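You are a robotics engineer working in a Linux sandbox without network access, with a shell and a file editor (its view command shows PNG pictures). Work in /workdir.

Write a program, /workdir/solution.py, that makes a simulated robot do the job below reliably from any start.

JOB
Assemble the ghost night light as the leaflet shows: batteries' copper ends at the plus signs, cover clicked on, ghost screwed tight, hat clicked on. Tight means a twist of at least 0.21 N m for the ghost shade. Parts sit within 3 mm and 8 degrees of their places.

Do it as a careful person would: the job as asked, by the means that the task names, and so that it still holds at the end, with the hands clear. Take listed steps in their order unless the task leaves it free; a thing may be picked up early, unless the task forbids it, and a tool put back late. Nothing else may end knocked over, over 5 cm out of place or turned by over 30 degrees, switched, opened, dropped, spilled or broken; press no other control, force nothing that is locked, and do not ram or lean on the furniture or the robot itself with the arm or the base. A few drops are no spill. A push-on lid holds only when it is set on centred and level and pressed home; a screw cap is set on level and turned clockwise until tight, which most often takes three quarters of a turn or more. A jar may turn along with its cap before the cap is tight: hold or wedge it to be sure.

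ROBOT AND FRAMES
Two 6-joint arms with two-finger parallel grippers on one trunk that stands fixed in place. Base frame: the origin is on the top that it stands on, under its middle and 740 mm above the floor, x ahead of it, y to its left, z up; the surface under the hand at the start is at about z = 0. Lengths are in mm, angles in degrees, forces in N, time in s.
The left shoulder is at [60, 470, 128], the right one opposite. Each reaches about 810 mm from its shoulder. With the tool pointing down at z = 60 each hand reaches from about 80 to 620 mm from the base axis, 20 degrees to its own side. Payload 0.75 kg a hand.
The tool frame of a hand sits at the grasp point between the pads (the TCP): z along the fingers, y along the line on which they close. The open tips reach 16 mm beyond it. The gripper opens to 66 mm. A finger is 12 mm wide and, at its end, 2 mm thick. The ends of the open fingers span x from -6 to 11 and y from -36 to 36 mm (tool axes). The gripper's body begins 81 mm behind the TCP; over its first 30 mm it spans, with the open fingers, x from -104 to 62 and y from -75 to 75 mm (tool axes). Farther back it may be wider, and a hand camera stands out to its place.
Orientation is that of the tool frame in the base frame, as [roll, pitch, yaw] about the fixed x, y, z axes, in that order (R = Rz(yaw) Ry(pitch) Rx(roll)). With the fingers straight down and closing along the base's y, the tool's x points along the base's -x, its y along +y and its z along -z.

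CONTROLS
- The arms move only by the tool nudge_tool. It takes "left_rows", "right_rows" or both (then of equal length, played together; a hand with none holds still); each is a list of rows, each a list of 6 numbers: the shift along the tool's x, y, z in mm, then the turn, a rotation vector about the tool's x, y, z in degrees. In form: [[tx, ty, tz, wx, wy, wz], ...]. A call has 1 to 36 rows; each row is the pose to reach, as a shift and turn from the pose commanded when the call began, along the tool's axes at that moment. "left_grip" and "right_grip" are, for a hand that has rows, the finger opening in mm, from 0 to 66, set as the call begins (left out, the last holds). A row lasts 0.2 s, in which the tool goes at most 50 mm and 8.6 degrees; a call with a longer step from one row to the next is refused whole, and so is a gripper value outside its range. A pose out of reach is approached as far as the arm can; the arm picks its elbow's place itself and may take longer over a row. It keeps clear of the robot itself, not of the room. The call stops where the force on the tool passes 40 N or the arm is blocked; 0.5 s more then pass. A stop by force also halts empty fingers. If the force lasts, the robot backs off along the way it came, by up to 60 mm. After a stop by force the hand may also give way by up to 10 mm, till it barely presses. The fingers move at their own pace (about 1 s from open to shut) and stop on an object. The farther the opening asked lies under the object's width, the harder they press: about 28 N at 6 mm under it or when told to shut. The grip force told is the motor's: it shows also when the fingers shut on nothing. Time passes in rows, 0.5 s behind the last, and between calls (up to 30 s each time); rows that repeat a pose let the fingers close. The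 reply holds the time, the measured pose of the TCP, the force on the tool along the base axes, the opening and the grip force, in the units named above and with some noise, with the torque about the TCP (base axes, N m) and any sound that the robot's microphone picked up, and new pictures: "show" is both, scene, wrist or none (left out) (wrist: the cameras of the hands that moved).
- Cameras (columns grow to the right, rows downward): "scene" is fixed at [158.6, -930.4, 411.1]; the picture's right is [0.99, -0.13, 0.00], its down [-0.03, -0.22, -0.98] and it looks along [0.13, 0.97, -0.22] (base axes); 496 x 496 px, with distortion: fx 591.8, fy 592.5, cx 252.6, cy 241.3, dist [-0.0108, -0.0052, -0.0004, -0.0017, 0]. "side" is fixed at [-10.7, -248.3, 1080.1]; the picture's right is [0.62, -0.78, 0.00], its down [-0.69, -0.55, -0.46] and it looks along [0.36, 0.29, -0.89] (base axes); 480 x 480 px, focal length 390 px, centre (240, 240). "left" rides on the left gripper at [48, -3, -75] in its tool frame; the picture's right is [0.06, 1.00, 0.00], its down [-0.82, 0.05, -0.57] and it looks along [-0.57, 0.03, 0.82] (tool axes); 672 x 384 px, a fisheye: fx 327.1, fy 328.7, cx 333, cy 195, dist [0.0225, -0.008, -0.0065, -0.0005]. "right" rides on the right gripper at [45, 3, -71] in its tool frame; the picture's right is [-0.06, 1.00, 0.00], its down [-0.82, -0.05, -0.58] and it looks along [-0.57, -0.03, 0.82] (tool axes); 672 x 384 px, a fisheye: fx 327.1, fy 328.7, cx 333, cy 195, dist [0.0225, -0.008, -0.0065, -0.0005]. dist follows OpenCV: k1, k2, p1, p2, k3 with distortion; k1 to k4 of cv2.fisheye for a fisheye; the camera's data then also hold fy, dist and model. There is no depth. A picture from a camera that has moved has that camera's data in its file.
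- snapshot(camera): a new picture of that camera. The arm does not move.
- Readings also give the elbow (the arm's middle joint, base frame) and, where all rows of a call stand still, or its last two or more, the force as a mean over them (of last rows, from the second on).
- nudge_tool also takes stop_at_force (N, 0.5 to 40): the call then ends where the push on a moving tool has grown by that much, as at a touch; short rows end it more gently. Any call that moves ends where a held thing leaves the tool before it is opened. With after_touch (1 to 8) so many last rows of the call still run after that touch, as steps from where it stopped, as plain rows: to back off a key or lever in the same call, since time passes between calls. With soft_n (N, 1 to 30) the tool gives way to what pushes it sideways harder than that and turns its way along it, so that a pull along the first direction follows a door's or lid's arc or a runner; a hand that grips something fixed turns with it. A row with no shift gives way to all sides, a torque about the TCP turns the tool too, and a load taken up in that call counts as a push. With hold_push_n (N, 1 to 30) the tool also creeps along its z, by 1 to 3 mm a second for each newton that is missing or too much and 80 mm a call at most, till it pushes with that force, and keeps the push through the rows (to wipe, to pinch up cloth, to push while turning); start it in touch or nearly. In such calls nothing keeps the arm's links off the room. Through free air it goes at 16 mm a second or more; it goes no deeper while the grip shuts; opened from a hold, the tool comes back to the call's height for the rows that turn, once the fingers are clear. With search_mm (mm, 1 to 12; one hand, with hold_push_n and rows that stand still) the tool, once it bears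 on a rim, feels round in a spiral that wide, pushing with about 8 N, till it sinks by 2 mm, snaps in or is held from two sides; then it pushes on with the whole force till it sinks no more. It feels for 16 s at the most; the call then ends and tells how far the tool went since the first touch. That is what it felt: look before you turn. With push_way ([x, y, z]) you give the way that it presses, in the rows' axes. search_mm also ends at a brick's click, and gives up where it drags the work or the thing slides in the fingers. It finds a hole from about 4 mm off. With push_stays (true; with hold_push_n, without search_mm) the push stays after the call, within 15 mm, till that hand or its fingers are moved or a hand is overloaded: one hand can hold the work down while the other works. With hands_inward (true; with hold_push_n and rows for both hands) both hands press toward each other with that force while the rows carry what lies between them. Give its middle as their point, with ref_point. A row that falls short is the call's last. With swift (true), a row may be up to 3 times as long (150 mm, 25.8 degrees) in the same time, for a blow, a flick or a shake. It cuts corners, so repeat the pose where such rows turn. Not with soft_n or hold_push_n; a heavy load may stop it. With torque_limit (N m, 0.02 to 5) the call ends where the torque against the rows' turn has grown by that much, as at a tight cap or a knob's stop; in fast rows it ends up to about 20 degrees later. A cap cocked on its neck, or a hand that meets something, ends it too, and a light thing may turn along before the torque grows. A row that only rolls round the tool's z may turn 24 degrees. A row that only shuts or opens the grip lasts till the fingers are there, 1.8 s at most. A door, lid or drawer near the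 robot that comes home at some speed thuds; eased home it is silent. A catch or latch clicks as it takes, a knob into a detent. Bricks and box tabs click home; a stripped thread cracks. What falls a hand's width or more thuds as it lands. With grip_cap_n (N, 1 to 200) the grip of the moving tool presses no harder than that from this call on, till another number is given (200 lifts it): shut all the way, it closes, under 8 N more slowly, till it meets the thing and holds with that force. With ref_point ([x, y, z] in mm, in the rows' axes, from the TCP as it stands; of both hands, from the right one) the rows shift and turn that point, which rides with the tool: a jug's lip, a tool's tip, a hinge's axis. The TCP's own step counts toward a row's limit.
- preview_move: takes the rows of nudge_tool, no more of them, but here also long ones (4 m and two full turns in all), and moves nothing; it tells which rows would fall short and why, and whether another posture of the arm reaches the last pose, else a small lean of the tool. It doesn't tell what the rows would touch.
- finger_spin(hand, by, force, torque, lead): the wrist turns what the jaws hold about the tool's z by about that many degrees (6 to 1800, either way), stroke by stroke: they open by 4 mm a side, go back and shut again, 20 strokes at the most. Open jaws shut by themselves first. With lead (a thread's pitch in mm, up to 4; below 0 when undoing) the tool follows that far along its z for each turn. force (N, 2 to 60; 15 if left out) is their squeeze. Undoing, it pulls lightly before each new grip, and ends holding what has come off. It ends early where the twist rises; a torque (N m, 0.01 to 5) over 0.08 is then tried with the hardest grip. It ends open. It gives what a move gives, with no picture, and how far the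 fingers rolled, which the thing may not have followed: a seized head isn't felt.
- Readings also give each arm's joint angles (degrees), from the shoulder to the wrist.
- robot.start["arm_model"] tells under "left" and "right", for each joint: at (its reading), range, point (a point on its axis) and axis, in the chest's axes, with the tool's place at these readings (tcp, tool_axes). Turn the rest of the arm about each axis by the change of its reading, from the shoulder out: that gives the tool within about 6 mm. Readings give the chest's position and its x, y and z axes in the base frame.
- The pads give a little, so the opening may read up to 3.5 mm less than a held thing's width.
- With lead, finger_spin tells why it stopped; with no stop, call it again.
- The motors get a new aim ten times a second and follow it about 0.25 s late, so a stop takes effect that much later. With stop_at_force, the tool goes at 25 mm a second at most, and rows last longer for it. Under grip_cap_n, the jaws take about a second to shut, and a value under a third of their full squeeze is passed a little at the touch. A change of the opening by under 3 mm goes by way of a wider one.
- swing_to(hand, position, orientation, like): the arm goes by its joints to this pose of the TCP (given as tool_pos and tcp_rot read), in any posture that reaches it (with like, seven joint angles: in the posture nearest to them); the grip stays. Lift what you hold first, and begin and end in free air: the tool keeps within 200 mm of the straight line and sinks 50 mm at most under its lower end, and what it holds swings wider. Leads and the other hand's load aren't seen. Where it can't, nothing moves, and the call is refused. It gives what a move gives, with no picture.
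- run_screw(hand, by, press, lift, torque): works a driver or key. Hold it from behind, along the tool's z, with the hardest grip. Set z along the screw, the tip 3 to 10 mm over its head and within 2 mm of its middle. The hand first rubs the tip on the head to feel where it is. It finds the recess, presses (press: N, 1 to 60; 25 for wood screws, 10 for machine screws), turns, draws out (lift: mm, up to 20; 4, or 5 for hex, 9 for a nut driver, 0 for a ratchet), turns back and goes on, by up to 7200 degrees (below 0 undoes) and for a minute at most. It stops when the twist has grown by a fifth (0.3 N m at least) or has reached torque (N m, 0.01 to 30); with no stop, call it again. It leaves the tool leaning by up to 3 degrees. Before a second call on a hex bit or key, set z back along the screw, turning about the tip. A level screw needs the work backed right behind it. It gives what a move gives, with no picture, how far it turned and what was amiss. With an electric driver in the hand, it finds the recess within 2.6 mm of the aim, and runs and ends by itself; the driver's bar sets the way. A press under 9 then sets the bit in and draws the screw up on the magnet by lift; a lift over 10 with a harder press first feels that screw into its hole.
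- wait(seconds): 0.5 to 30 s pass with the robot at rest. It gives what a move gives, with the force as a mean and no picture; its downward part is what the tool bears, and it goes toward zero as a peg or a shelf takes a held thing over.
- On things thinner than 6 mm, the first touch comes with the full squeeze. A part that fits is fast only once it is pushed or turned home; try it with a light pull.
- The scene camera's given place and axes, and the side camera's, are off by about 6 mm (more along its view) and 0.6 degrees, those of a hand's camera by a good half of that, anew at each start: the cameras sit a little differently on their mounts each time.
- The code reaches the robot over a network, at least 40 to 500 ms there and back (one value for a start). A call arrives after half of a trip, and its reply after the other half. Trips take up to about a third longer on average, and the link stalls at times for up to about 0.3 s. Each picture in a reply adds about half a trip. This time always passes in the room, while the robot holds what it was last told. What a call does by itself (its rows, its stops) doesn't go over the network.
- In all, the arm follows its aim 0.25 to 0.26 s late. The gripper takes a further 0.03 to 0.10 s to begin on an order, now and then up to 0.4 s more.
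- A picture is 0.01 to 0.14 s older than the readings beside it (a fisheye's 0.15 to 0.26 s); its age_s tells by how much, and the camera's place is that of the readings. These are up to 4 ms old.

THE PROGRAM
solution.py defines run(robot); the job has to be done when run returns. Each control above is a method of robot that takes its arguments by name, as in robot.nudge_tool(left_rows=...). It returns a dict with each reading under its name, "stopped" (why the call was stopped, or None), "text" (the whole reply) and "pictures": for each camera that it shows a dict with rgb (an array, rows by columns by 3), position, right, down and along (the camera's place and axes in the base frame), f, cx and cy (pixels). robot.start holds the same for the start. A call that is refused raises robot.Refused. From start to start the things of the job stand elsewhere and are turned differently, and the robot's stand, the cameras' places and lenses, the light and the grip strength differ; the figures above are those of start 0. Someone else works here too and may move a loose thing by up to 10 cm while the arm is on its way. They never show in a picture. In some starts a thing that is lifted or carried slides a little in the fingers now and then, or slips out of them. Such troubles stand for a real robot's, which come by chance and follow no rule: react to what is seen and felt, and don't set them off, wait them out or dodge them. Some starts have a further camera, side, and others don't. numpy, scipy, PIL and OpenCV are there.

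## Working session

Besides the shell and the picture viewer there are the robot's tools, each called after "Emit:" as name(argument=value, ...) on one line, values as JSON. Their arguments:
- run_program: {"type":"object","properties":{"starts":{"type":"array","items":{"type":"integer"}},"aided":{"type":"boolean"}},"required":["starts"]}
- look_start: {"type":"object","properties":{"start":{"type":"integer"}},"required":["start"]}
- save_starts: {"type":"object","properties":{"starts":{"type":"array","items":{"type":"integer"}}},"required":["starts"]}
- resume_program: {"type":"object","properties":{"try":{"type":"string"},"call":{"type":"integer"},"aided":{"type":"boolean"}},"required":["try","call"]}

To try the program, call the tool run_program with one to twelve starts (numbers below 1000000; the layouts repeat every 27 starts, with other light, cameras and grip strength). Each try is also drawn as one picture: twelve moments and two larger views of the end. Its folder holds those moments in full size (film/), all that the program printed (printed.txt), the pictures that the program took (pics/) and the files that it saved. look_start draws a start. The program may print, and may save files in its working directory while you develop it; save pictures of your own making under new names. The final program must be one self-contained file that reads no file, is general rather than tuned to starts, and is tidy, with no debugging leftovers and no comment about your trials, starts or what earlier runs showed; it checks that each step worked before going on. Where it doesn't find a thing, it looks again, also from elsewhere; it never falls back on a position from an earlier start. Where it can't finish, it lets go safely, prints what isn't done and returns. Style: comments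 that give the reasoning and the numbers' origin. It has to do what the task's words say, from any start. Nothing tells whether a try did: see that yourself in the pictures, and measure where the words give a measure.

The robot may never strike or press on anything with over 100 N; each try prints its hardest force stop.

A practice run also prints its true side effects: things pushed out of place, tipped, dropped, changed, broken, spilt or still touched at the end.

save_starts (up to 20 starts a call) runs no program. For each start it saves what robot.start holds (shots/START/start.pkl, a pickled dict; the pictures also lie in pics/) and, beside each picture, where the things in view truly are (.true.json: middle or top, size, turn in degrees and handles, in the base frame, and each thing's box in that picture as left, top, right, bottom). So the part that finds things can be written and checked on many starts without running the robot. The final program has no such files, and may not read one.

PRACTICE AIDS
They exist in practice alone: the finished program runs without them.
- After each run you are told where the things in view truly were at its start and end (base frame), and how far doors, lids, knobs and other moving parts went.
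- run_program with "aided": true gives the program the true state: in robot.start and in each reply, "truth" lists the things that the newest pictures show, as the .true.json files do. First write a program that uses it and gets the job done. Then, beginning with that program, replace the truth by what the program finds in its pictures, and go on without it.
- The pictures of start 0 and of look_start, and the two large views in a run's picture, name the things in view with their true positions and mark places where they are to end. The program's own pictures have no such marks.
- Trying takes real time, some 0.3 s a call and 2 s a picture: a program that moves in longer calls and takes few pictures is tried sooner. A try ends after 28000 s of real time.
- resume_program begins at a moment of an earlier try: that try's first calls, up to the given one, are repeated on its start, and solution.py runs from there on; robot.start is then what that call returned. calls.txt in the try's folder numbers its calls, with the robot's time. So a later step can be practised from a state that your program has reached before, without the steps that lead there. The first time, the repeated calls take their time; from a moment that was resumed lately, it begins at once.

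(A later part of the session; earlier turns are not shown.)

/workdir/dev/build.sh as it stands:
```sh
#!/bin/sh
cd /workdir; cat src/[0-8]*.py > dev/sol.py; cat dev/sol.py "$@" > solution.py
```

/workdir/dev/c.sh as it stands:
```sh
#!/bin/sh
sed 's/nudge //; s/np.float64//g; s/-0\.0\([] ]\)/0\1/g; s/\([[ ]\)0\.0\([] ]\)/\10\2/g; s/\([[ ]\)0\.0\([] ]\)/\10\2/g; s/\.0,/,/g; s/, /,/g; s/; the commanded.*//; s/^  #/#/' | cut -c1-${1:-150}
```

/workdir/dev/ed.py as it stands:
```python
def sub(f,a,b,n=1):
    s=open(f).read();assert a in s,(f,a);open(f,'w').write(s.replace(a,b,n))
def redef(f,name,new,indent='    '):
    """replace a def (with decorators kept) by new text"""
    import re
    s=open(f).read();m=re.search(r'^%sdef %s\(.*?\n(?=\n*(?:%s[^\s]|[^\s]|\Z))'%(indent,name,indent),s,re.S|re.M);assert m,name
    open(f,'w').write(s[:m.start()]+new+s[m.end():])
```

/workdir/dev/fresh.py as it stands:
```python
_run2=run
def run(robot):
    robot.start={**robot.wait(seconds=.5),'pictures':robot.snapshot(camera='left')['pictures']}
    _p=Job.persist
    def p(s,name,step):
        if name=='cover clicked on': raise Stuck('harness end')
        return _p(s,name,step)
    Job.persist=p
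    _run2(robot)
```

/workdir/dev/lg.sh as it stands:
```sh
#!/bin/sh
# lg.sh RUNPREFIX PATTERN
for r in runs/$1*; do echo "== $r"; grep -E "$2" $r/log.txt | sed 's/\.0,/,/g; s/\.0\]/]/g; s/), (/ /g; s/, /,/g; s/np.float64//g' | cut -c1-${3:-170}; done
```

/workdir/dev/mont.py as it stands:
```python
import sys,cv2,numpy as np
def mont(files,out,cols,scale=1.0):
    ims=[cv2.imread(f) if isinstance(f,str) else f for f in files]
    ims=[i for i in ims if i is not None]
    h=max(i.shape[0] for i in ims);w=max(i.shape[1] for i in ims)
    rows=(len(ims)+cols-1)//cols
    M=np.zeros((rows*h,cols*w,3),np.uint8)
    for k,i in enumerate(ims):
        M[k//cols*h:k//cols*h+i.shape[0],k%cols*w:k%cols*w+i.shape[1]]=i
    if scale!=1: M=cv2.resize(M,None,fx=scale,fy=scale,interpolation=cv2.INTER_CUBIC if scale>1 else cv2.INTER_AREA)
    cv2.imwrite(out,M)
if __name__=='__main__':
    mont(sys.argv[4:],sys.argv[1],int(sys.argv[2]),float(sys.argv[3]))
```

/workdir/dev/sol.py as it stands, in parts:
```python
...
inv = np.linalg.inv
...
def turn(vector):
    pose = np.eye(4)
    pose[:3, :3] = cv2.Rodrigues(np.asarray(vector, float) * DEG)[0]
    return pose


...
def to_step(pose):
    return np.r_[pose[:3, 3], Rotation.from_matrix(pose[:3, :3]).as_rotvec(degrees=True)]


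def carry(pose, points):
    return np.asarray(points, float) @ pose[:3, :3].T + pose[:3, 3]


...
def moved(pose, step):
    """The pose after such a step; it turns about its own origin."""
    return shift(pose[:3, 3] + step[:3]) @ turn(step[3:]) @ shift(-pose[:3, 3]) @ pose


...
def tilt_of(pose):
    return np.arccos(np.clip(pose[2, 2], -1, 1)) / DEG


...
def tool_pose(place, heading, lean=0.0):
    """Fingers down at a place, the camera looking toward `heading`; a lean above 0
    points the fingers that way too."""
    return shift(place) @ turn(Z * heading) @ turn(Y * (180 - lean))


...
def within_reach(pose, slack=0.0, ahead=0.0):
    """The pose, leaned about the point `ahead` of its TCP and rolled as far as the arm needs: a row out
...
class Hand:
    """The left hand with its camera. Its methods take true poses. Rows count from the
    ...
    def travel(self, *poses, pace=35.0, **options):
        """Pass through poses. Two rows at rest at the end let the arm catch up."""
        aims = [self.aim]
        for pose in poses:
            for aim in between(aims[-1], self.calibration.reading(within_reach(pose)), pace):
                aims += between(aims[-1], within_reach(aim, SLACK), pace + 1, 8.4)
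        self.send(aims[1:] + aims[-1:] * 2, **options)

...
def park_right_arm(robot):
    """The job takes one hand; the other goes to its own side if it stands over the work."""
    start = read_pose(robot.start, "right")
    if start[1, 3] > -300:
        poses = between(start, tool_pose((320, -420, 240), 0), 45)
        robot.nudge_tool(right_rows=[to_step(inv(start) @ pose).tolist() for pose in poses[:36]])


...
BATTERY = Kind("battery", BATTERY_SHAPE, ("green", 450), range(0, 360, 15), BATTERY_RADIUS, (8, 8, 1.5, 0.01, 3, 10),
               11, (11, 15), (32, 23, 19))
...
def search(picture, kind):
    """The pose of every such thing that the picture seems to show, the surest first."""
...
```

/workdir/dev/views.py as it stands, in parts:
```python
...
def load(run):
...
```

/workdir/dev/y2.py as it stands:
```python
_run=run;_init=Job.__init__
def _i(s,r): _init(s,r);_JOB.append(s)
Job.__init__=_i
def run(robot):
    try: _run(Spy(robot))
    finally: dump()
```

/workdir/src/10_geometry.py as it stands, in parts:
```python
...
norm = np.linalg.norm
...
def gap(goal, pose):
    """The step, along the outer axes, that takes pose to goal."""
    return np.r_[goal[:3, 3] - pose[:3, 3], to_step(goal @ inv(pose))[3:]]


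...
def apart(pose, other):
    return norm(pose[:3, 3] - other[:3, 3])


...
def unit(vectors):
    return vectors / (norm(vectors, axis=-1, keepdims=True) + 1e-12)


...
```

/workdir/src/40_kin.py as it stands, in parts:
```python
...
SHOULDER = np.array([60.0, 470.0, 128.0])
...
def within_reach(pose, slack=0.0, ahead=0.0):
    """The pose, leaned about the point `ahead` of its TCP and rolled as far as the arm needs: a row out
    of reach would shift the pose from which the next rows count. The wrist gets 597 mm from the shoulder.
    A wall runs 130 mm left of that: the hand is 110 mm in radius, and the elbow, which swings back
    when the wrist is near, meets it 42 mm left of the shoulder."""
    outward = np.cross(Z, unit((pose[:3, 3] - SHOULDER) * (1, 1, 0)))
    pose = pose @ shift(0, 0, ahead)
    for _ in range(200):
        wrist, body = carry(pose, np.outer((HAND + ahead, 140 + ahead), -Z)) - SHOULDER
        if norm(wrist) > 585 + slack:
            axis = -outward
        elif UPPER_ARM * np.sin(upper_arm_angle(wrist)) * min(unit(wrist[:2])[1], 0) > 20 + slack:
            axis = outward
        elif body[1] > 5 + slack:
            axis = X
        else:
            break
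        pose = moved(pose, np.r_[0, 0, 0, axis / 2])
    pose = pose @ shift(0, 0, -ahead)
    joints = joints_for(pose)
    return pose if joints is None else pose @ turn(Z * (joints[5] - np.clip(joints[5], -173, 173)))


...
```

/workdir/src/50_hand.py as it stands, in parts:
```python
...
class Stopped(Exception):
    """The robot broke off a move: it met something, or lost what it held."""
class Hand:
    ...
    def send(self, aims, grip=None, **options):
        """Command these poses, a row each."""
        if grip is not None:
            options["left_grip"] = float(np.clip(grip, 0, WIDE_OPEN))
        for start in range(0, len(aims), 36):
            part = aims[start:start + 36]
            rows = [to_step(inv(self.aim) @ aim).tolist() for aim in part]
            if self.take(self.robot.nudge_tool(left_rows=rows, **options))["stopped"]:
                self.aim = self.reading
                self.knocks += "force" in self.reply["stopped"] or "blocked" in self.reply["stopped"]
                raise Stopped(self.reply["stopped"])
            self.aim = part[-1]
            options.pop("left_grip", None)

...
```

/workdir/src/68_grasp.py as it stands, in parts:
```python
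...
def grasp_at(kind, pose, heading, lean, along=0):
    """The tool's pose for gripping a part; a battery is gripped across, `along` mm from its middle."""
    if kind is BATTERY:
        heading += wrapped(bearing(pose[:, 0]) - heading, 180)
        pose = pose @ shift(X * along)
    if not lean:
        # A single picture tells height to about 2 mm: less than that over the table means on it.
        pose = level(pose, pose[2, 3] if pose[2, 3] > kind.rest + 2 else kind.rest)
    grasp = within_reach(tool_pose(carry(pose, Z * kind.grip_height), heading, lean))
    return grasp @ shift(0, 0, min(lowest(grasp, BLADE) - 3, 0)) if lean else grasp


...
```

```bash
cd /workdir && dev/lg.sh 062 'TROUBLE|LOCATE|MOVED|SURVEY|GRASP|FETCHED|LOWER|TRI' 200
```

```text
== runs/062_start91
SURVEY [314.0 175.7 0.0 0.0 0.0 -0.6] [(-1.0),(-1.0)] [('battery',[262,-6,7] 'battery',[73,37,7] 'cover',[332,374,-1] 'ghost',[371,19,0] 'hat',[188,2,-2])]
GRASP battery 32 [295.9 0.0 0] cost 8.52
TRI 9.20 0.00
GRASP battery 32 [295.9 0.0 0] cost 4.47
FETCHED battery [1.4 0.0 -14.9 -0.5 -0.3 -180] [([75,42,7],121,171 [264,7,7],119,1)]
LOWER battery True [-0.2 -0.1 0.2 -1.0 -0.5 0.1] [([75,42,7],121,171 [297,182,17],-90,17 [312,182,15],-90,0)]
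GRASP battery 32 [298.9 0.0 0] cost 261.66
TRI 7.76 0.00
GRASP battery 32 [298.9 0.0 0] cost 246.21
TROUBLE in fetch the fingers missed the battery
LOCATE #122 battery [73.8 38.3 6.8] t1 a120 [([75,42,7],121,171 [297,182,17],-90,17)]
GRASP battery 32 [299.3 0.0 0] cost 250.57
TRI 9.88 0.00
GRASP battery 32 [299.3 0.0 0] cost 243.31
TROUBLE in fetch the fingers missed the battery
LOCATE #174 battery [74.8 40.1 5.7] t1 a-60 [([75,42,7],121,171 [297,182,17],-90,17)]
GRASP battery 32 [299.5 0.0 0] cost 239.71
TROUBLE in fetch the battery isn't where it was
LOCATE #184 battery [74.7 40.2 6.4] t1 a-61 [([75,42,7],121,171 [297,182,17],-90,17)]
GRASP battery 32 [298.8 0.0 0] cost 229.20
TROUBLE in fetch the battery isn't where it was
LOCATE #190 battery [75.2 42.2 6.1] t0 a-60 [([75,42,7],121,171 [297,182,17],-90,17)]
GRASP battery 32 [300.7 0.0 0] cost 236.15
TROUBLE in fetch the battery isn't where it was
LOCATE #198 battery [71.4 40.8 5.8] t1 a-59 [([75,42,7],121,171 [297,182,17],-90,17)]
GRASP battery 32 [301.0 0.0 0] cost 244.24
TROUBLE in fetch the battery isn't where it was
LOCATE #204 battery [73.7 41.3 6.2] t1 a-60 [([75,42,7],121,171 [297,182,17],-90,17)]
GRASP battery 32 [300.5 0.0 0] cost 238.51
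TRI 266.18 61.11
GRASP battery 32 [300.5 0.0 6] cost 235.55
TROUBLE in fetch the battery isn't where it was
LOCATE #224 battery [74.5 40.7 6.3] t2 a-60 [([75,42,7],121,171 [297,182,17],-90,17)]
GRASP battery 32 [300.1 0.0 0] cost 240.87
TRI 4.64 -3.28
GRASP battery 32 [300.1 0.0 0] cost 260.85
TROUBLE in fetch the battery isn't where it was
LOCATE #236 battery [114.5 64.8 6.4] t0 a120 [([75,42,7],121,171 [297,182,17],-90,17)]
GRASP battery 32 [300.1 0.0 0] cost 14.17
TROUBLE in fetch the battery isn't where it was
LOCATE #244 battery [116.6 69.0 6.5] t1 a121 [([75,42,7],121,171 [297,182,17],-90,17)]
GRASP battery 32 [301.3 0.0 0] cost 5.80
TROUBLE in fetch the battery isn't where it was
```

```bash
cd /workdir && n=$(grep -n "cost 261.66" runs/062_start91/log.txt | cut -d: -f1); sed -n "$n,$((n+24))p" runs/062_start91/log.txt | dev/c.sh 420; ./py - <<'EOF'
import pickle,glob
S=pickle.load(open(glob.glob('/workdir/shots/*/start.pkl')[0],'rb'));print([k for k in S]);print(S['text'][-700:])
EOF
```

```text
GRASP battery 32 [298.9 0 0] cost 261.66
#69 t196 [190.3 219.9 -29.6 -15.5 -14.0 147.5] {'left_grip': 66.0} @ [68.4 13.2 143.9] F [0,-4,6] M [34,0,3] g 65.80  
spot 19 BATTERY [2.3 3.7 -2.1 1.5 0.9 1.6] z 5.17 m 0.99 s 1.00 
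#71 t198 [4.7 52.3 20.1 24.1 0.2 1.3]  @ [114.1 43.7 123.2] F [4,-20,3] M [40,-2,-3] g 65.80  
spot 20 BATTERY [-0.7 -0.8 0.2 0.6 0.4 -1.2] z 5.32 m 0.97 s 1.00 
TRI 7.76 0.00
GRASP battery 32 [298.9 0 0] cost 246.21
#73 t199 [7.1 -16.5 65.3 -12.3 -8.2 0] {'left_grip': 32.0} @ [84.7 49.0 66.8] F [1,-15,1] M [37,10,3] g 31.90  
spot 21 BATTERY [1.6 -1.1 -4.6 0 0 0.6] z 3.16 m 0.94 s 1.00 
#75 t201 [-2.1 -1.7 26.7 0.7 -0.6 -1.1]  @ [84.8 45.5 53.2] F [-1,-3,6] M [36,-3,-4] g 31.90  
#76 t202 [2.3 1.6 0.1 -0.3 1.2 0.2]  @ [85.0 48.1 51.4] F [-1,5,2] M [-38,-11,-9] g 31.90  
spot 22 BATTERY [0.5 -0.6 -2.9 0 0 -0.2] z 4.32 m 0.92 s 1.00 
#78 t204 [-1.3 -1.8 25.2 -0.1 0.4 0.4]  @ [85.2 47.1 34.8] F [0,-3,7] M [39,7,0] g 31.90  {'left hand out of reach,approached as far as the arm can': "row 4 (row 4: the arm would meet the robot's body; short by 6.0 mm and 0 degrees)"}
spot 23 BATTERY [0.8 -0.8 -2.5 0 0 -0.3] z 4.71 m 0.82 s 1.00 
#80 t205 [0.4 -0.7 15.1 0 0.1 0.6]  @ [85.3 47.3 34.5] F [0,-2,6] M [36,9,7] g 31.90  {'left hand out of reach,approached as far as the arm can': "row 1 (row 1: the arm would meet the robot's body; short by 8.0 mm and 0 degrees)"}
#81 t206 [1.2 -0.5 11.6 -0.1 0.4 0.6]  @ [85.2 47.5 34.3] F [0,-2,6] M [35,6,3] g 31.90  {'left hand out of reach,approached as far as the arm can': "row 1 (row 1: the arm would meet the robot's body; short by 6.0 mm and 0 degrees)"}
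#82 t206 [0.9 -0.5 11.5 -0.1 0.4 0.6]  @ [85.3 47.6 34.1] F [1,-1,6] M [35,3,5] g 31.90  {'left hand out of reach,approached as far as the arm can': "row 1 (row 1: the arm would meet the robot's body; short by 5.0 mm and 0 degrees)"}
#83 t207 [0.7 -0.7 11.3 0 0.4 0.6]  @ [85.3 47.8 33.9] F [0,0,4] M [33,1,3] g 31.90  {'left hand out of reach,approached as far as the arm can': "row 1 (row 1: the arm would meet the robot's body; short by 5.0 mm and 0 degrees)"}
#84 t208 [0.5 -0.7 11.1 0 0.3 0.6]  @ [85.2 48.1 33.4] F [0,0,5] M [30,5,3] g 31.90  {'left hand out of reach,approached as far as the arm can': "row 1 (row 1: the arm would meet the robot's body; short by 5.0 mm and 0 degrees)"}
#85 t209 [0.2 -0.8 10.7 0 0.2 0.6]  @ [85.2 48.2 33.2] F [0,0,5] M [25,6,2] g 31.90  {'left hand out of reach,approached as far as the arm can': "row 1 (row 1: the arm would meet the robot's body; short by 5.0 mm and 0 degrees)"}
#86 t210 [0 -0.8 10.6 0 0.2 0.6]  @ [85.3 48.3 33.0] F [-1,0,4] M [24,6,2] g 31.90  {'left hand out of reach,approached as far as the arm can': "row 1 (row 1: the arm would meet the robot's body; short by 6.0 mm and 0 degrees)"}
spot 24 BATTERY [0.4 -1.0 -1.9 0 0 0] z 5.26 m 0.79 s 1.00 
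#88 t212 [0 0 0 0 0 0] {'grip_cap_n': 200,'left_grip': 0.0} @ [85.4 48.6 32.7] F [-1,-1,4] M [31,-9,-2] g 0.00  
#89 t214 [0 0 0 0 0 0] {'grip_cap_n': 200,'left_grip': 32.0} @ [85.6 48.8 32.3] F [0,-1,3] M [7,-4,1] g 31.90  
#90 t215 [0.1 0.1 -1.5 0 0 0]  @ [85.7 48.8 32.0] F [-1,0,0] M [-27,-11,-3] g 31.90  
['stopped', 'text', 'time', 'left_tool_pos', 'left_tcp_rot', 'left_ft_force', 'left_moment', 'left_grip_width', 'left_gripper_force', 'left_joint angles', 'left_elbow', 'right_tool_pos', 'right_tcp_rot', 'right_ft_force', 'right_moment', 'right_grip_width', 'right_gripper_force', 'right_joint angles', 'right_elbow', 'chest position', 'chest axes', 'pictures', 'arm_model']
time: 0.0
left_tool_pos: [349.9, 427.3, 306.7]
left_tcp_rot: [179.8, -0.5, 180.0]
left_ft_force: [-0.6, -0.1, -0.3]
left_moment: [0.0, 0.06, -0.01]
left_grip_width: 65.9
left_gripper_force: 0.1
left_joint angles: [8.5, -10.5, 0.0, 86.5, -0.1, 104.6, 8.4]
left_elbow: [64.0, 469.0, 434.0]
right_tool_pos: [395.9, -470.2, 204.6]
right_tcp_rot: [-179.9, -0.6, -179.8]
right_ft_force: [0.4, -0.2, 0.4]
right_moment: [-0.02, -0.03, -0.03]
right_grip_width: 65.9
right_gripper_force: 0.0
right_joint angles: [0.0, -3.8, 0.0, 99.0, -0.1, 85.5, -0.2]
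right_elbow: [99.0, -469.9, 431.0]
chest position: [0.1, 0.1, 128.0]
chest axes: [[1.0, 0.0, 0.0], [0.0, 1.0, 0.0], [0.0, 0.0, 1.0]]
```

```bash
cd /workdir && cat > dev/mast.py <<'EOF'
import re
def run(robot):
    h=Hand(robot);park_right_arm(robot);h.travel(tool_pose((200,130,200),-90));f=open('log.txt','w');shown=0
    for z in (22,45,90,160):
      for b in (-20,0,30,60,90):
        out=[]
        for lean in (0,10,20,30):
          o=[]
          for hd in (-90,-135,-180,-45,0):
            u=carry(turn(Z*b),X);rs=np.arange(170,30,-4)
            P=[moved(tool_pose(u*r+Z*z,b+hd),np.r_[0,0,0,np.cross(Z,u)*lean]) for r in rs]
            r=robot.preview_move(left_rows=[to_step(inv(h.aim)@p).tolist() for p in P]);t=r['text']
            m=re.search(r'row (\d+): ([^;]*)',t)
            if m and shown<2: print(t[:500],list(r),file=f);shown+=1
            o.append('%3d%s'%(rs[int(m.group(1))-1],' ' if 'body' in m.group(2) else '?') if m else '  - ')
          out.append(''.join(o))
        print('z%3d b%3d'%(z,b),' | '.join(out),file=f,flush=True)
EOF
dev/build.sh dev/mast.py
```

```text
(no output)
```

Emit:
run_program(starts=[91], aided=true)

```text
start 91: the program ran to its end; ended at 51 s after 401 calls; force stops 0; side effects: none; picture: runs/063_start91/film.png
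truly, at the start (base frame, mm): green battery middle [187.0, 131.0, 7.0], turned 36.0 degrees; green battery middle [264.0, 7.0, 7.0], turned 119.0 degrees; bulb cover middle [326.0, 381.0, 11.0], turned 29.0 degrees; ghost shade middle [372.0, 30.0, 48.0], turned 146.0 degrees; witch hat middle [189.0, 9.0, 23.0], turned -74.0 degrees; potion stand middle [316.0, -297.0, 10.0], turned -90.0 degrees; eyeball stopper middle [211.0, -359.0, 25.0], turned -90.0 degrees; leaflet middle [595.0, -297.0, 133.0], turned -90.0 degrees; pumpkin stopper middle [211.0, -315.0, 26.0], turned -90.0 degrees; night light base middle [311.0, 183.0, 15.0], turned -90.0 degrees; oval potion bottle middle [211.0, -212.0, 35.0], turned -110.0 degrees; leaflet middle [604.0, 286.0, 133.0], turned -84.0 degrees; round potion bottle middle [366.0, -132.0, 35.0], turned -70.0 degrees; six-sided potion bottle middle [211.0, -137.0, 35.0], turned -75.0 degrees; square potion bottle middle [291.0, -92.0, 35.0], turned -115.0 degrees
truly, at the end (base frame, mm): green battery middle [187.0, 131.0, 7.0], turned 36.0 degrees; green battery middle [264.0, 7.0, 7.0], turned 119.0 degrees; bulb cover middle [326.0, 381.0, 11.0], turned 29.0 degrees; ghost shade middle [372.0, 30.0, 48.0], turned 146.0 degrees; witch hat middle [189.0, 9.0, 23.0], turned -74.0 degrees; night light base middle [311.0, 183.0, 15.0], turned -90.0 degrees; potion stand middle [316.0, -297.0, 10.0], turned -90.0 degrees; eyeball stopper middle [211.0, -359.0, 25.0], turned -90.0 degrees; leaflet middle [595.0, -297.0, 133.0], turned -90.0 degrees; square potion bottle middle [291.0, -92.0, 35.0], turned -115.0 degrees; pumpkin stopper middle [211.0, -315.0, 26.0], turned -90.0 degrees; six-sided potion bottle middle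 [211.0, -137.0, 35.0], turned -75.0 degrees; round potion bottle middle [366.0, -132.0, 35.0], turned -70.0 degrees; oval potion bottle middle [211.0, -212.0, 35.0], turned -110.0 degrees; leaflet middle [604.0, 286.0, 133.0], turned -84.0 degrees
```

```bash
cd /workdir && cat runs/063_start91/log.txt; ./py - <<'EOF'
import cv2,glob,numpy as np
F=sorted(glob.glob('/workdir/runs/062_start91/pics/*_left.png'))
ims=[cv2.imread(f) for f in (F[20],F[21],F[27])]+[cv2.resize(cv2.imread('/workdir/runs/060_start91/pics/000_side.png'),(384,384))]
ims[3]=np.pad(ims[3],((0,0),(0,288),(0,0)))
cv2.imwrite('/tmp/m.png',np.vstack([np.hstack(ims[:2]),np.hstack(ims[2:])]))
EOF
```

```text
left hand would fall short: row 19, 20, 21, 22, 23, 24, 25, 26, 27, 28, 29, 30, 31, 32, 33, 34, 35 (row 19: the arm would meet the robot's body; short by 4.0 mm and 0.0 degrees; no clear posture reaches the last pose from here) ['stopped', 'text', 'left hand would fall short', 'truth', 'pictures']
left hand would fall short: row 21, 22, 23, 24, 25, 26, 27, 28, 29, 30, 31, 32, 33, 34, 35 (row 21: the arm would meet the robot's body; short by 3.0 mm and 0.0 degrees; no clear posture reaches the last pose from here) ['stopped', 'text', 'left hand would fall short', 'truth', 'pictures']
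z 22 b-20  98  90 114  90  78  |  90  82  86  82  54  |  86  74  62  78  46  |  86  70  38  78  46 
z 22 b  0  98  90 114  90  74  |  90  82  86  82  54  |  86  74  62  78  46  |  86  70  42  78  46 
z 22 b 30  98  90 114  86  78  |  90  82  90  82  54  |  86  78  62  78  46  |  86  74  42  78  46 
z 22 b 60  98  90 122  90  82  |  94  82  98  82  58  |  90  78  70  78  50  |  86  74  46  78  50 
z 22 b 90 102  94 130  90 170? |  94  86 106  82 170? |  90  78  78  78 170? |  90  74  58 170?170?
z 45 b-20  90  74 106  78  66  |  86  74  82  78  50  |  86  74  54  78  50  |  66  74  46  78  54 
z 45 b  0  90  74 106  78  66  |  86  74  78  78  50  |  86  74  54  78  50  |  66  74  46  78  54 
z 45 b 30  90  78 110  78  66  |  86  74  82  78  50  |  86  74  58  78  50  |  66  74  46  78  54 
z 45 b 60  90  78 118  82  70  |  86  74  90  78  50  |  86  74  66  82  54  |  70  74  50  78  54 
z 45 b 90  90  78 126  82 170? |  90  78 102  82 170? |  90  78  78  82 170? |  82  78  54  78 170?
z 90 b-20  66  50  94  58  50  |  66  50  66  54  34  |  66  50  42  58   -  |  58 170?170?170?170?
z 90 b  0  66  54  90  54  50  |  66  50  66  54   -  |  66  50  38  58   -  |  54  50   -  54   - 
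z 90 b 30  70  54  98  58  50  |  66  50  70  54   -  |  66  50  46  58   -  |  62  50   -  54   - 
z 90 b 60  78  66 102  58  50  |  66  54  78  54   -  |  66  50  50  58   -  |  62  54   -  54   - 
z 90 b 90  86  82 114  66 170? |  70  66  90  54 170? |  66  54  62  58 170? |  58  54   -  54 170?
z160 b-20  46   -  74  38   -  |  34   -  46   -   -  | 170?170?170?170?170? | 170?170?170?170?170?
z160 b  0  42   -  70   -   -  |  34   -  42   -   -  |  34   -   -   -   -  |   -   -   -   -   - 
z160 b 30  46  42  70   -   -  |  34   -  46   -   -  |  34   -   -   -   -  |  34   -   -   -   - 
z160 b 60  54  58   -  38   -  |  42  42   -   -   -  |  42  34   -   -   -  |  38  34   -   -   - 
z160 b 90  70  78  42  58 170? |  58  62   -  42 170? |  50  50   -   - 170? |  50  46   -   - 170?
```

View /tmp/m.png

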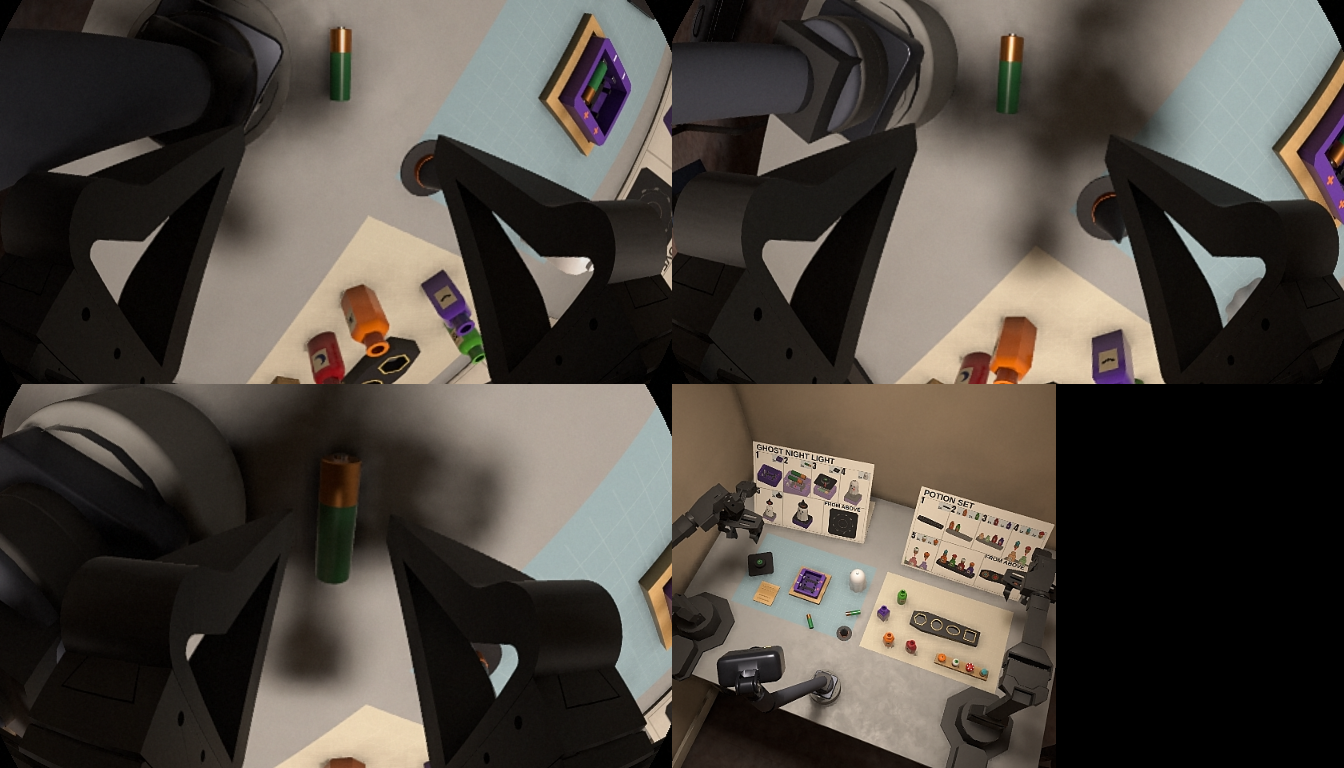

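```bash
cd /workdir && grep -c "out of reach" runs/0[3-6]*/log.txt | grep -v ":0"; ls runs/0[3-6]*/log.txt | wc -l; grep -h "out of reach" runs/*/log.txt | sed 's/.*as the arm can//' | sed 's/[0-9.]\+ mm/N mm/; s/[0-9.]\+ degrees/N/' | cut -c1-170 | sort | uniq -c | sort -rn | head -14; sed -n 150,180p src/50_hand.py
```

```text
runs/045_start41/log.txt:1
runs/062_start91/log.txt:42
84
     15 ': "row 1 (row 1: the arm would meet the robot's body; short by N mm and N)"}
      7 ': 'row 1 (row 1: the arm is stretched; short by N mm and N)'}
      3 ': 'row 6 (row 6: the arm is stretched; short by N mm and N)'}
      3 ': 'row 2 (row 2: the arm is stretched; short by N mm and N)'}
      2 ': 'row 8 (row 8: the arm is stretched; short by N mm and N)'}
      2 ': 'row 3 (row 3: the arm is stretched; short by N mm and N)'}
      2 ': "row 4 (row 4: the arm would meet the robot's body; short by N mm and N)"}
      1 ': 'row 9 (row 9: the arm is stretched; short by N mm and N)'}
      1 ': 'row 9 (row 9: joint 5 at its end (1 is at the shoulder); short by N mm and N)'}
      1 ': 'row 8 (row 8: joint 5 at its end (1 is at the shoulder); short by N mm and N)'}
      1 ': 'row 7 (row 7: joint 6 at its end (1 is at the shoulder); short by N mm and N)'}
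      1 ': 'row 6 (row 6: joint 6 at its end (1 is at the shoulder); short by N mm and N)'}
      1 ': 'row 6 (row 6: joint 5 at its end (1 is at the shoulder); short by N mm and N)'}
      1 ': 'row 4 (row 4: the arm is stretched; short by N mm and N)'}
        for _ in range(6 if sink else 4):
            if self.push > 6:
                self.ease_off()
                sink = False
            miss = self.miss(goal, Z * 10)
            drop = miss[2] if sink and miss[2] < -1.2 else 0
            if norm(miss[:2]) < within and abs(miss[5]) < 2 and not drop:
                return
            self.nudge(self.steering(goal, Z * 10) + (0, 0, 0.8 * drop, 0, 0, 0))

    def back_out(self, start, height):
        """Rise plumb from start. On turning back the joints break loose one by one, which would
        drag the fingers 4 mm sideways, and the light base with them: so the first bit is steered."""
        for _ in range(8):
            if self.pose[2, 3] < start[2, 3] + min(height, 9):
                self.nudge(self.steering(start, Z * 10) + (0, 0, min(height, 4), 0, 0, 0))
        if height > 9:
            self.nudge((0, 0, start[2, 3] + height - self.pose[2, 3], 0, 0, 0), pace=10)

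    def press(self, push):
        """Go down in small steps till the tool bears `push` N or something snaps in. True if it snapped."""
        self.snapped = False
        for _ in range(12):
            if self.push < push and not self.snapped:
                self.nudge((0, 0, -2, 0, 0, 0))
        return self.snapped

    def ease_off(self, pull=7.0):
        """Take the push off, and a little more: else the fingertips drag what they bear on as
        they open. The joints give 1 mm for 2 N."""
        self.nudge((0, 0, max(self.push + pull, 0) / 2, 0, 0, 0))
```

```bash
cd /workdir && grep -n -A3 "^def apart\|^def gap\|^def moved" src/10_geometry.py; cat > /tmp/e.py <<'EOF'
import sys; sys.path.insert(0,'dev')
from ed import *
sub('src/50_hand.py', """            part = aims[start:start + 36]
""", """            part, trail = aims[start:start + 36], gap(self.aim, self.reading)
""")
sub('src/50_hand.py', """            self.aim = part[-1]
            options""", """            # A row out of reach ends the call short of it; the tool then trails its aim about as before.
            self.aim = moved(self.reading, trail) if "out of reach" in self.reply["text"] else part[-1]
            if apart(self.aim, part[-1]) > 15:
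                raise Stopped("the arm can't get there")
            options""")
sub('src/40_kin.py', '''    """The pose, leaned about the point `ahead` of its TCP and rolled as far as the arm needs: a row out
    of reach would shift the pose from which the next rows count. The wrist gets 597 mm from the shoulder.
    A wall runs 130 mm left of that: the hand is 110 mm in radius, and the elbow, which swings back
    when the wrist is near, meets it 42 mm left of the shoulder."""''', '''    """The pose, leaned about the point `ahead` of its TCP and rolled as far as the arm needs. The wrist gets
    597 mm from the shoulder. A wall runs 130 mm left of that: the hand is 110 mm in radius, and the elbow,
    which swings back when the wrist is near, meets it 42 mm left of the shoulder. The robot keeps
    the hand's body up to 130 mm from the camera mast on its origin."""''')
sub('src/40_kin.py', """            axis = X
""", """            axis = X
        elif norm((body + SHOULDER)[:2]) < 130 - slack:
            axis = unit(np.cross(Z, body + SHOULDER))
""")
EOF
./py /tmp/e.py; awk 'length>120' src/*.py; dev/build.sh dev/trace.py dev/y2.py dev/fresh.py
```

```text
51:def gap(goal, pose):
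52-    """The step, along the outer axes, that takes pose to goal."""
53-    return np.r_[goal[:3, 3] - pose[:3, 3], to_step(goal @ inv(pose))[3:]]
54-
--
56:def moved(pose, step):
57-    """The pose after such a step; it turns about its own origin."""
58-    return shift(pose[:3, 3] + step[:3]) @ turn(step[3:]) @ shift(-pose[:3, 3]) @ pose
59-
--
74:def apart(pose, other):
75-    return norm(pose[:3, 3] - other[:3, 3])
76-
77-
```

Emit:
resume_program(try="060_start91", call=41, aided=true)

```text
start 91: the program ran to its end; ended at 280 s after 139 calls; force stops 0; side effects: none; picture: runs/064_start91/film.png
truly, at the start (base frame, mm): green battery middle [187.0, 131.0, 7.0], turned 36.0 degrees; green battery middle [264.0, 7.0, 7.0], turned 119.0 degrees; bulb cover middle [326.0, 381.0, 11.0], turned 29.0 degrees; ghost shade middle [372.0, 30.0, 48.0], turned 146.0 degrees; witch hat middle [189.0, 9.0, 23.0], turned -74.0 degrees; potion stand middle [316.0, -297.0, 10.0], turned -90.0 degrees; eyeball stopper middle [211.0, -359.0, 25.0], turned -90.0 degrees; leaflet middle [595.0, -297.0, 133.0], turned -90.0 degrees; pumpkin stopper middle [211.0, -315.0, 26.0], turned -90.0 degrees; night light base middle [311.0, 183.0, 15.0], turned -90.0 degrees; oval potion bottle middle [211.0, -212.0, 35.0], turned -110.0 degrees; leaflet middle [604.0, 286.0, 133.0], turned -84.0 degrees; round potion bottle middle [366.0, -132.0, 35.0], turned -70.0 degrees; six-sided potion bottle middle [211.0, -137.0, 35.0], turned -75.0 degrees; square potion bottle middle [291.0, -92.0, 35.0], turned -115.0 degrees
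truly, at the end (base frame, mm): green battery middle [327.0, 182.0, 17.0], turned -90.0 degrees; green battery middle [297.0, 182.0, 17.0], turned -91.0 degrees; bulb cover middle [326.0, 381.0, 11.0], turned 29.0 degrees; ghost shade middle [372.0, 30.0, 48.0], turned 146.0 degrees; witch hat middle [189.0, 9.0, 23.0], turned -74.0 degrees; leaflet middle [604.0, 286.0, 133.0], turned -84.0 degrees; potion stand middle [316.0, -297.0, 10.0], turned -90.0 degrees; eyeball stopper middle [211.0, -359.0, 25.0], turned -90.0 degrees; leaflet middle [595.0, -297.0, 133.0], turned -90.0 degrees; night light base middle [312.0, 182.0, 15.0], turned -90.0 degrees; pumpkin stopper middle [211.0, -315.0, 26.0], turned -90.0 degrees; oval potion bottle middle [211.0, -212.0, 35.0], turned -110.0 degrees; round potion bottle middle [366.0, -132.0, 35.0], turned -70.0 degrees; six-sided potion bottle middle [211.0, -137.0, 35.0], turned -75.0 degrees; square potion bottle middle [291.0, -92.0, 35.0], turned -115.0 degrees
Not yet done (second battery in): stopped in row 12 (left hand): the held thing left the tool; the commanded pose is now the measured one. Trying again.
Can't finish: harness end. Not done: cover clicked on, ghost set on, ghost screwed tight, hat clicked on, cover still latched.
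```

```bash
cd /workdir && dev/lg.sh 064 'TROUBLE|LOCATE|MOVED|GRASP|FETCHED|LOWER|TRI|out of reach' 200 | head -40
```

```text
== runs/064_start91
GRASP battery 32 [296.0 0.0 0] cost 8.70
TRI 9.71 0.00
GRASP battery 32 [296.0 0.0 0] cost 3.68
FETCHED battery [0.4 0.0 -15.3 -1.1 -0.5 -180] [([75,42,7],121,171 [265,8,7],121,4)]
LOWER battery True [-0.5 1.4 -3.1 -0.5 -1.2 -0.2] [([75,42,7],121,171 [297,182,17],-91,8 [312,182,15],-90,0)]
GRASP battery 32 [300.5 0.0 0] cost 93.34
TRI 8.99 0.00
GRASP battery 32 [300.5 0.0 0] cost 84.02
FETCHED battery [0.5 0.0 -12.4 1.2 29.0 -177.5] [([72,40,7],121,145 [297,182,17],-91,9)]
TROUBLE in insert_battery stopped in row 12 (left hand): the held thing left the tool; the commanded pose is now the measured one
MOVED #91 green battery [132,84,7] 153.00 145
LOCATE #93 battery [132.9 79.5 6.3] t1 a-29 [([132,84,7],153,145 [297,182,17],-91,9)]
GRASP battery 32 [332.6 0.0 0] cost -4.84
TRI 8.50 0.00
GRASP battery 32 [332.6 0.0 0] cost -4.86
FETCHED battery [-0.6 0.0 -12.1 0.3 0.2 -180] [([132,84,7],153,147 [297,182,17],-91,9)]
LOWER battery True [-0.7 0.5 -0.7 0.2 0.2 -0.1] [([327,182,17],-90,147 [297,182,17],-91,9 [312,182,15],-90,0)]
```

```bash
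cd /workdir && n=$(grep -n "cost 84.02" runs/064_start91/log.txt | cut -d: -f1); sed -n "$((n+5)),$((n+17))p" runs/064_start91/log.txt | dev/c.sh 190; grep -B1 "^FETCHED" runs/064_start91/log.txt | grep left_grip | dev/c.sh 190; grep -n "^BATTERY =" -B3 -A3 src/*.py | cut -c1-200; ./py - <<'EOF'
import sys;sys.path.insert(0,'/workdir/dev')
from t import *
A=pickle.load(open('runs/064_start91/states.pkl','rb'));P=pickle.load(open('runs/064_start91/pics.pkl','rb'))
for p in P:
    if 70<p['call']<90:
        T=p['pose']@inv(p['mount']);L=A[min(k for k in A if k>=p['call'])]['job']['last_seen'];print(p['call'],T[:3,3].round(1),round(180-tilt_of(T),1),L[:3,3].round(1),(inv(T)@L)[:3,3].round(1))
EOF
```

```text
#79 t201 [-3.3 1.3 -0.5 -0.1 -0.4 -0.4]  @ [85.4 55.8 45.2] F [-3,13,2] M [34,22,-7] g 31.90  
spot 22 BATTERY [0.3 -1.6 -2.9 0 0 0.3] z 4.29 m 0.92 s 1.00 
#81 t203 [-3.5 2.5 23.0 -0.1 -0.2 -0.4]  @ [85.5 48.9 25.5] F [1,2,5] M [37,1,-14] g 31.90  
#82 t204 [4.3 -1.1 0.5 0.4 0.4 0.2]  @ [83.5 50.4 23.5] F [1,-6,3] M [6,-8,-6] g 31.90  
#83 t205 [2.0 -0.1 0 0 0.7 0.4]  @ [81.7 51.2 23.5] F [0,-4,2] M [-28,-24,5] g 31.90  
spot 23 BATTERY [-0.1 -0.4 -2.4 0 0 -0.2] z 4.81 m 0.94 s 1.00 
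#85 t206 [0.4 1.1 7.1 -0.3 -0.3 0.2]  @ [81.6 52.0 19.8] F [2,-4,7] M [35,19,-2] g 31.90  
#86 t207 [0.6 -0.5 2.2 0.3 0.2 -0.1]  @ [79.5 52.2 17.8] F [2,-1,6] M [16,11,-9] g 31.90  
spot 24 BATTERY [0.4 -1.1 -2.2 0 0 0.1] z 4.96 m 0.83 s 1.00 
#88 t210 [0 0 0 0 0 0] {'grip_cap_n': 200,'left_grip': 0.0} @ [79.1 52.5 16.8] F [2,-4,7] M [32,5,-15] g 13.20  
FETCHED battery [0.5 0 -12.4 1.2 29.0 -177.5] [([72,40,7.0],121,145),([297,182,17.0],-91,9)]
#89 t213 [14.9 257.7 -140.4 -5.9 -23.8 -148.5]  @ [177.4 104.6 41.4] F [-1,4,0] M [22,-1,-6] g 0.00 stopped in row 12 (left hand): the held thing left the tool
TROUBLE in insert_battery stopped in row 12 (left hand): the held thing left the tool
#36 t148 [0 0 0 0 0 0] {'grip_cap_n': 200,'left_grip': 0.0} @ [270.0 14.4 17.7] F [0,-1,4] M [10,15,4] g 13.00  
#88 t210 [0 0 0 0 0 0] {'grip_cap_n': 200,'left_grip': 0.0} @ [79.1 52.5 16.8] F [2,-4,7] M [32,5,-15] g 13.20  
#106 t239 [0 0 0 0 0 0] {'grip_cap_n': 200,'left_grip': 0.0} @ [140.8 89.6 19.0] F [-2,8,6] M [-41,-12,-4] g 13.00  
src/60_parts.py-29-# The grip heights put the fingertips 5 mm under a battery's axis, 2 mm over the cover's plate
src/60_parts.py-30-# and the hat's brim, and on the ghost's straight wall. Widths are as the gripper reads them.
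src/60_parts.py-31-BASE = Kind("base", base_shape(), ("purple", 7000), range(0, 180, 10), 0, (15, 15, 15, 4, 4, 8))
src/60_parts.py:32:BATTERY = Kind("battery", BATTERY_SHAPE, ("green", 450), range(0, 360, 15), BATTERY_RADIUS, (8, 8, 1.5, 0.01, 3, 10),
src/60_parts.py-33-               11, (11, 15), (32, 23, 19))
src/60_parts.py-34-COVER = Kind("cover", COVER_SHAPE, ("green", 260), range(0, 90, 9), 0, (8, 8, 3, 2, 2, 10), 26, (36, 43), (58,))
src/60_parts.py-35-GHOST = Kind("ghost", GHOST_SHAPE, None, (0, 13, 27), 0, (8, 8, 1.5, 0.4, 0.4, 10), 64, (46, 56), (66,))
72 [ 93.8  -6.7 135.3] 22.0 [75.9 40.8  5.4] [ -2.    2.9 139.5]
74 [140.7  20.7 109.1] 32.1 [76.  40.1  9. ] [  2.3  -3.4 120.7]
76 [92.8 49.9 63.5] 18.1 [75.6 40.6  7.2] [-1.4 -1.2 59.6]
80 [80.6 45.7 48.7] 18.6 [75.9 40.4  7.2] [-2.8  6.9 41.5]
84 [77.3 41.2 26.7] 18.8 [75.7 41.3  7.2] [ 0.6  5.  18.9]
87 [75.5 42.6 20.9] 18.5 [75.9 41.4  7.2] [-1.3  4.2 13. ]
```

```bash
cd /workdir && cat > /tmp/e.py <<'EOF'
import sys; sys.path.insert(0,'dev')
from ed import *
sub('src/68_grasp.py', """    grasp = within_reach(tool_pose(carry(pose, Z * kind.grip_height), heading, lean))
""", """    # If the hand has to lean, a battery must stay in the middle between the fingertips.
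    ahead = kind.grip_height * (kind is BATTERY)
    grasp = within_reach(tool_pose(carry(pose, Z * kind.grip_height), heading, lean), ahead=ahead)
""")
EOF
./py /tmp/e.py; awk 'length>120' src/*.py; dev/build.sh dev/trace.py dev/y2.py dev/fresh.py
```

```text
(no output)
```

Emit:
resume_program(try="060_start91", call=41, aided=true)

```text
start 91: the program ran to its end; ended at 244 s after 113 calls; force stops 0; side effects: none; picture: runs/065_start91/film.png
truly, at the start (base frame, mm): green battery middle [187.0, 131.0, 7.0], turned 36.0 degrees; green battery middle [264.0, 7.0, 7.0], turned 119.0 degrees; bulb cover middle [326.0, 381.0, 11.0], turned 29.0 degrees; ghost shade middle [372.0, 30.0, 48.0], turned 146.0 degrees; witch hat middle [189.0, 9.0, 23.0], turned -74.0 degrees; potion stand middle [316.0, -297.0, 10.0], turned -90.0 degrees; eyeball stopper middle [211.0, -359.0, 25.0], turned -90.0 degrees; leaflet middle [595.0, -297.0, 133.0], turned -90.0 degrees; pumpkin stopper middle [211.0, -315.0, 26.0], turned -90.0 degrees; night light base middle [311.0, 183.0, 15.0], turned -90.0 degrees; oval potion bottle middle [211.0, -212.0, 35.0], turned -110.0 degrees; leaflet middle [604.0, 286.0, 133.0], turned -84.0 degrees; round potion bottle middle [366.0, -132.0, 35.0], turned -70.0 degrees; six-sided potion bottle middle [211.0, -137.0, 35.0], turned -75.0 degrees; square potion bottle middle [291.0, -92.0, 35.0], turned -115.0 degrees
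truly, at the end (base frame, mm): green battery middle [327.0, 183.0, 17.0], turned -90.0 degrees; green battery middle [297.0, 183.0, 17.0], turned -90.0 degrees; bulb cover middle [326.0, 381.0, 11.0], turned 29.0 degrees; ghost shade middle [372.0, 30.0, 48.0], turned 146.0 degrees; witch hat middle [189.0, 9.0, 23.0], turned -74.0 degrees; leaflet middle [604.0, 286.0, 133.0], turned -84.0 degrees; potion stand middle [316.0, -297.0, 10.0], turned -90.0 degrees; eyeball stopper middle [211.0, -359.0, 25.0], turned -90.0 degrees; leaflet middle [595.0, -297.0, 133.0], turned -90.0 degrees; pumpkin stopper middle [211.0, -315.0, 26.0], turned -90.0 degrees; night light base middle [312.0, 183.0, 15.0], turned -90.0 degrees; oval potion bottle middle [211.0, -212.0, 35.0], turned -110.0 degrees; round potion bottle middle [366.0, -132.0, 35.0], turned -70.0 degrees; six-sided potion bottle middle [211.0, -137.0, 35.0], turned -75.0 degrees; square potion bottle middle [291.0, -92.0, 35.0], turned -115.0 degrees
Can't finish: harness end. Not done: cover clicked on, ghost set on, ghost screwed tight, hat clicked on, cover still latched.
```

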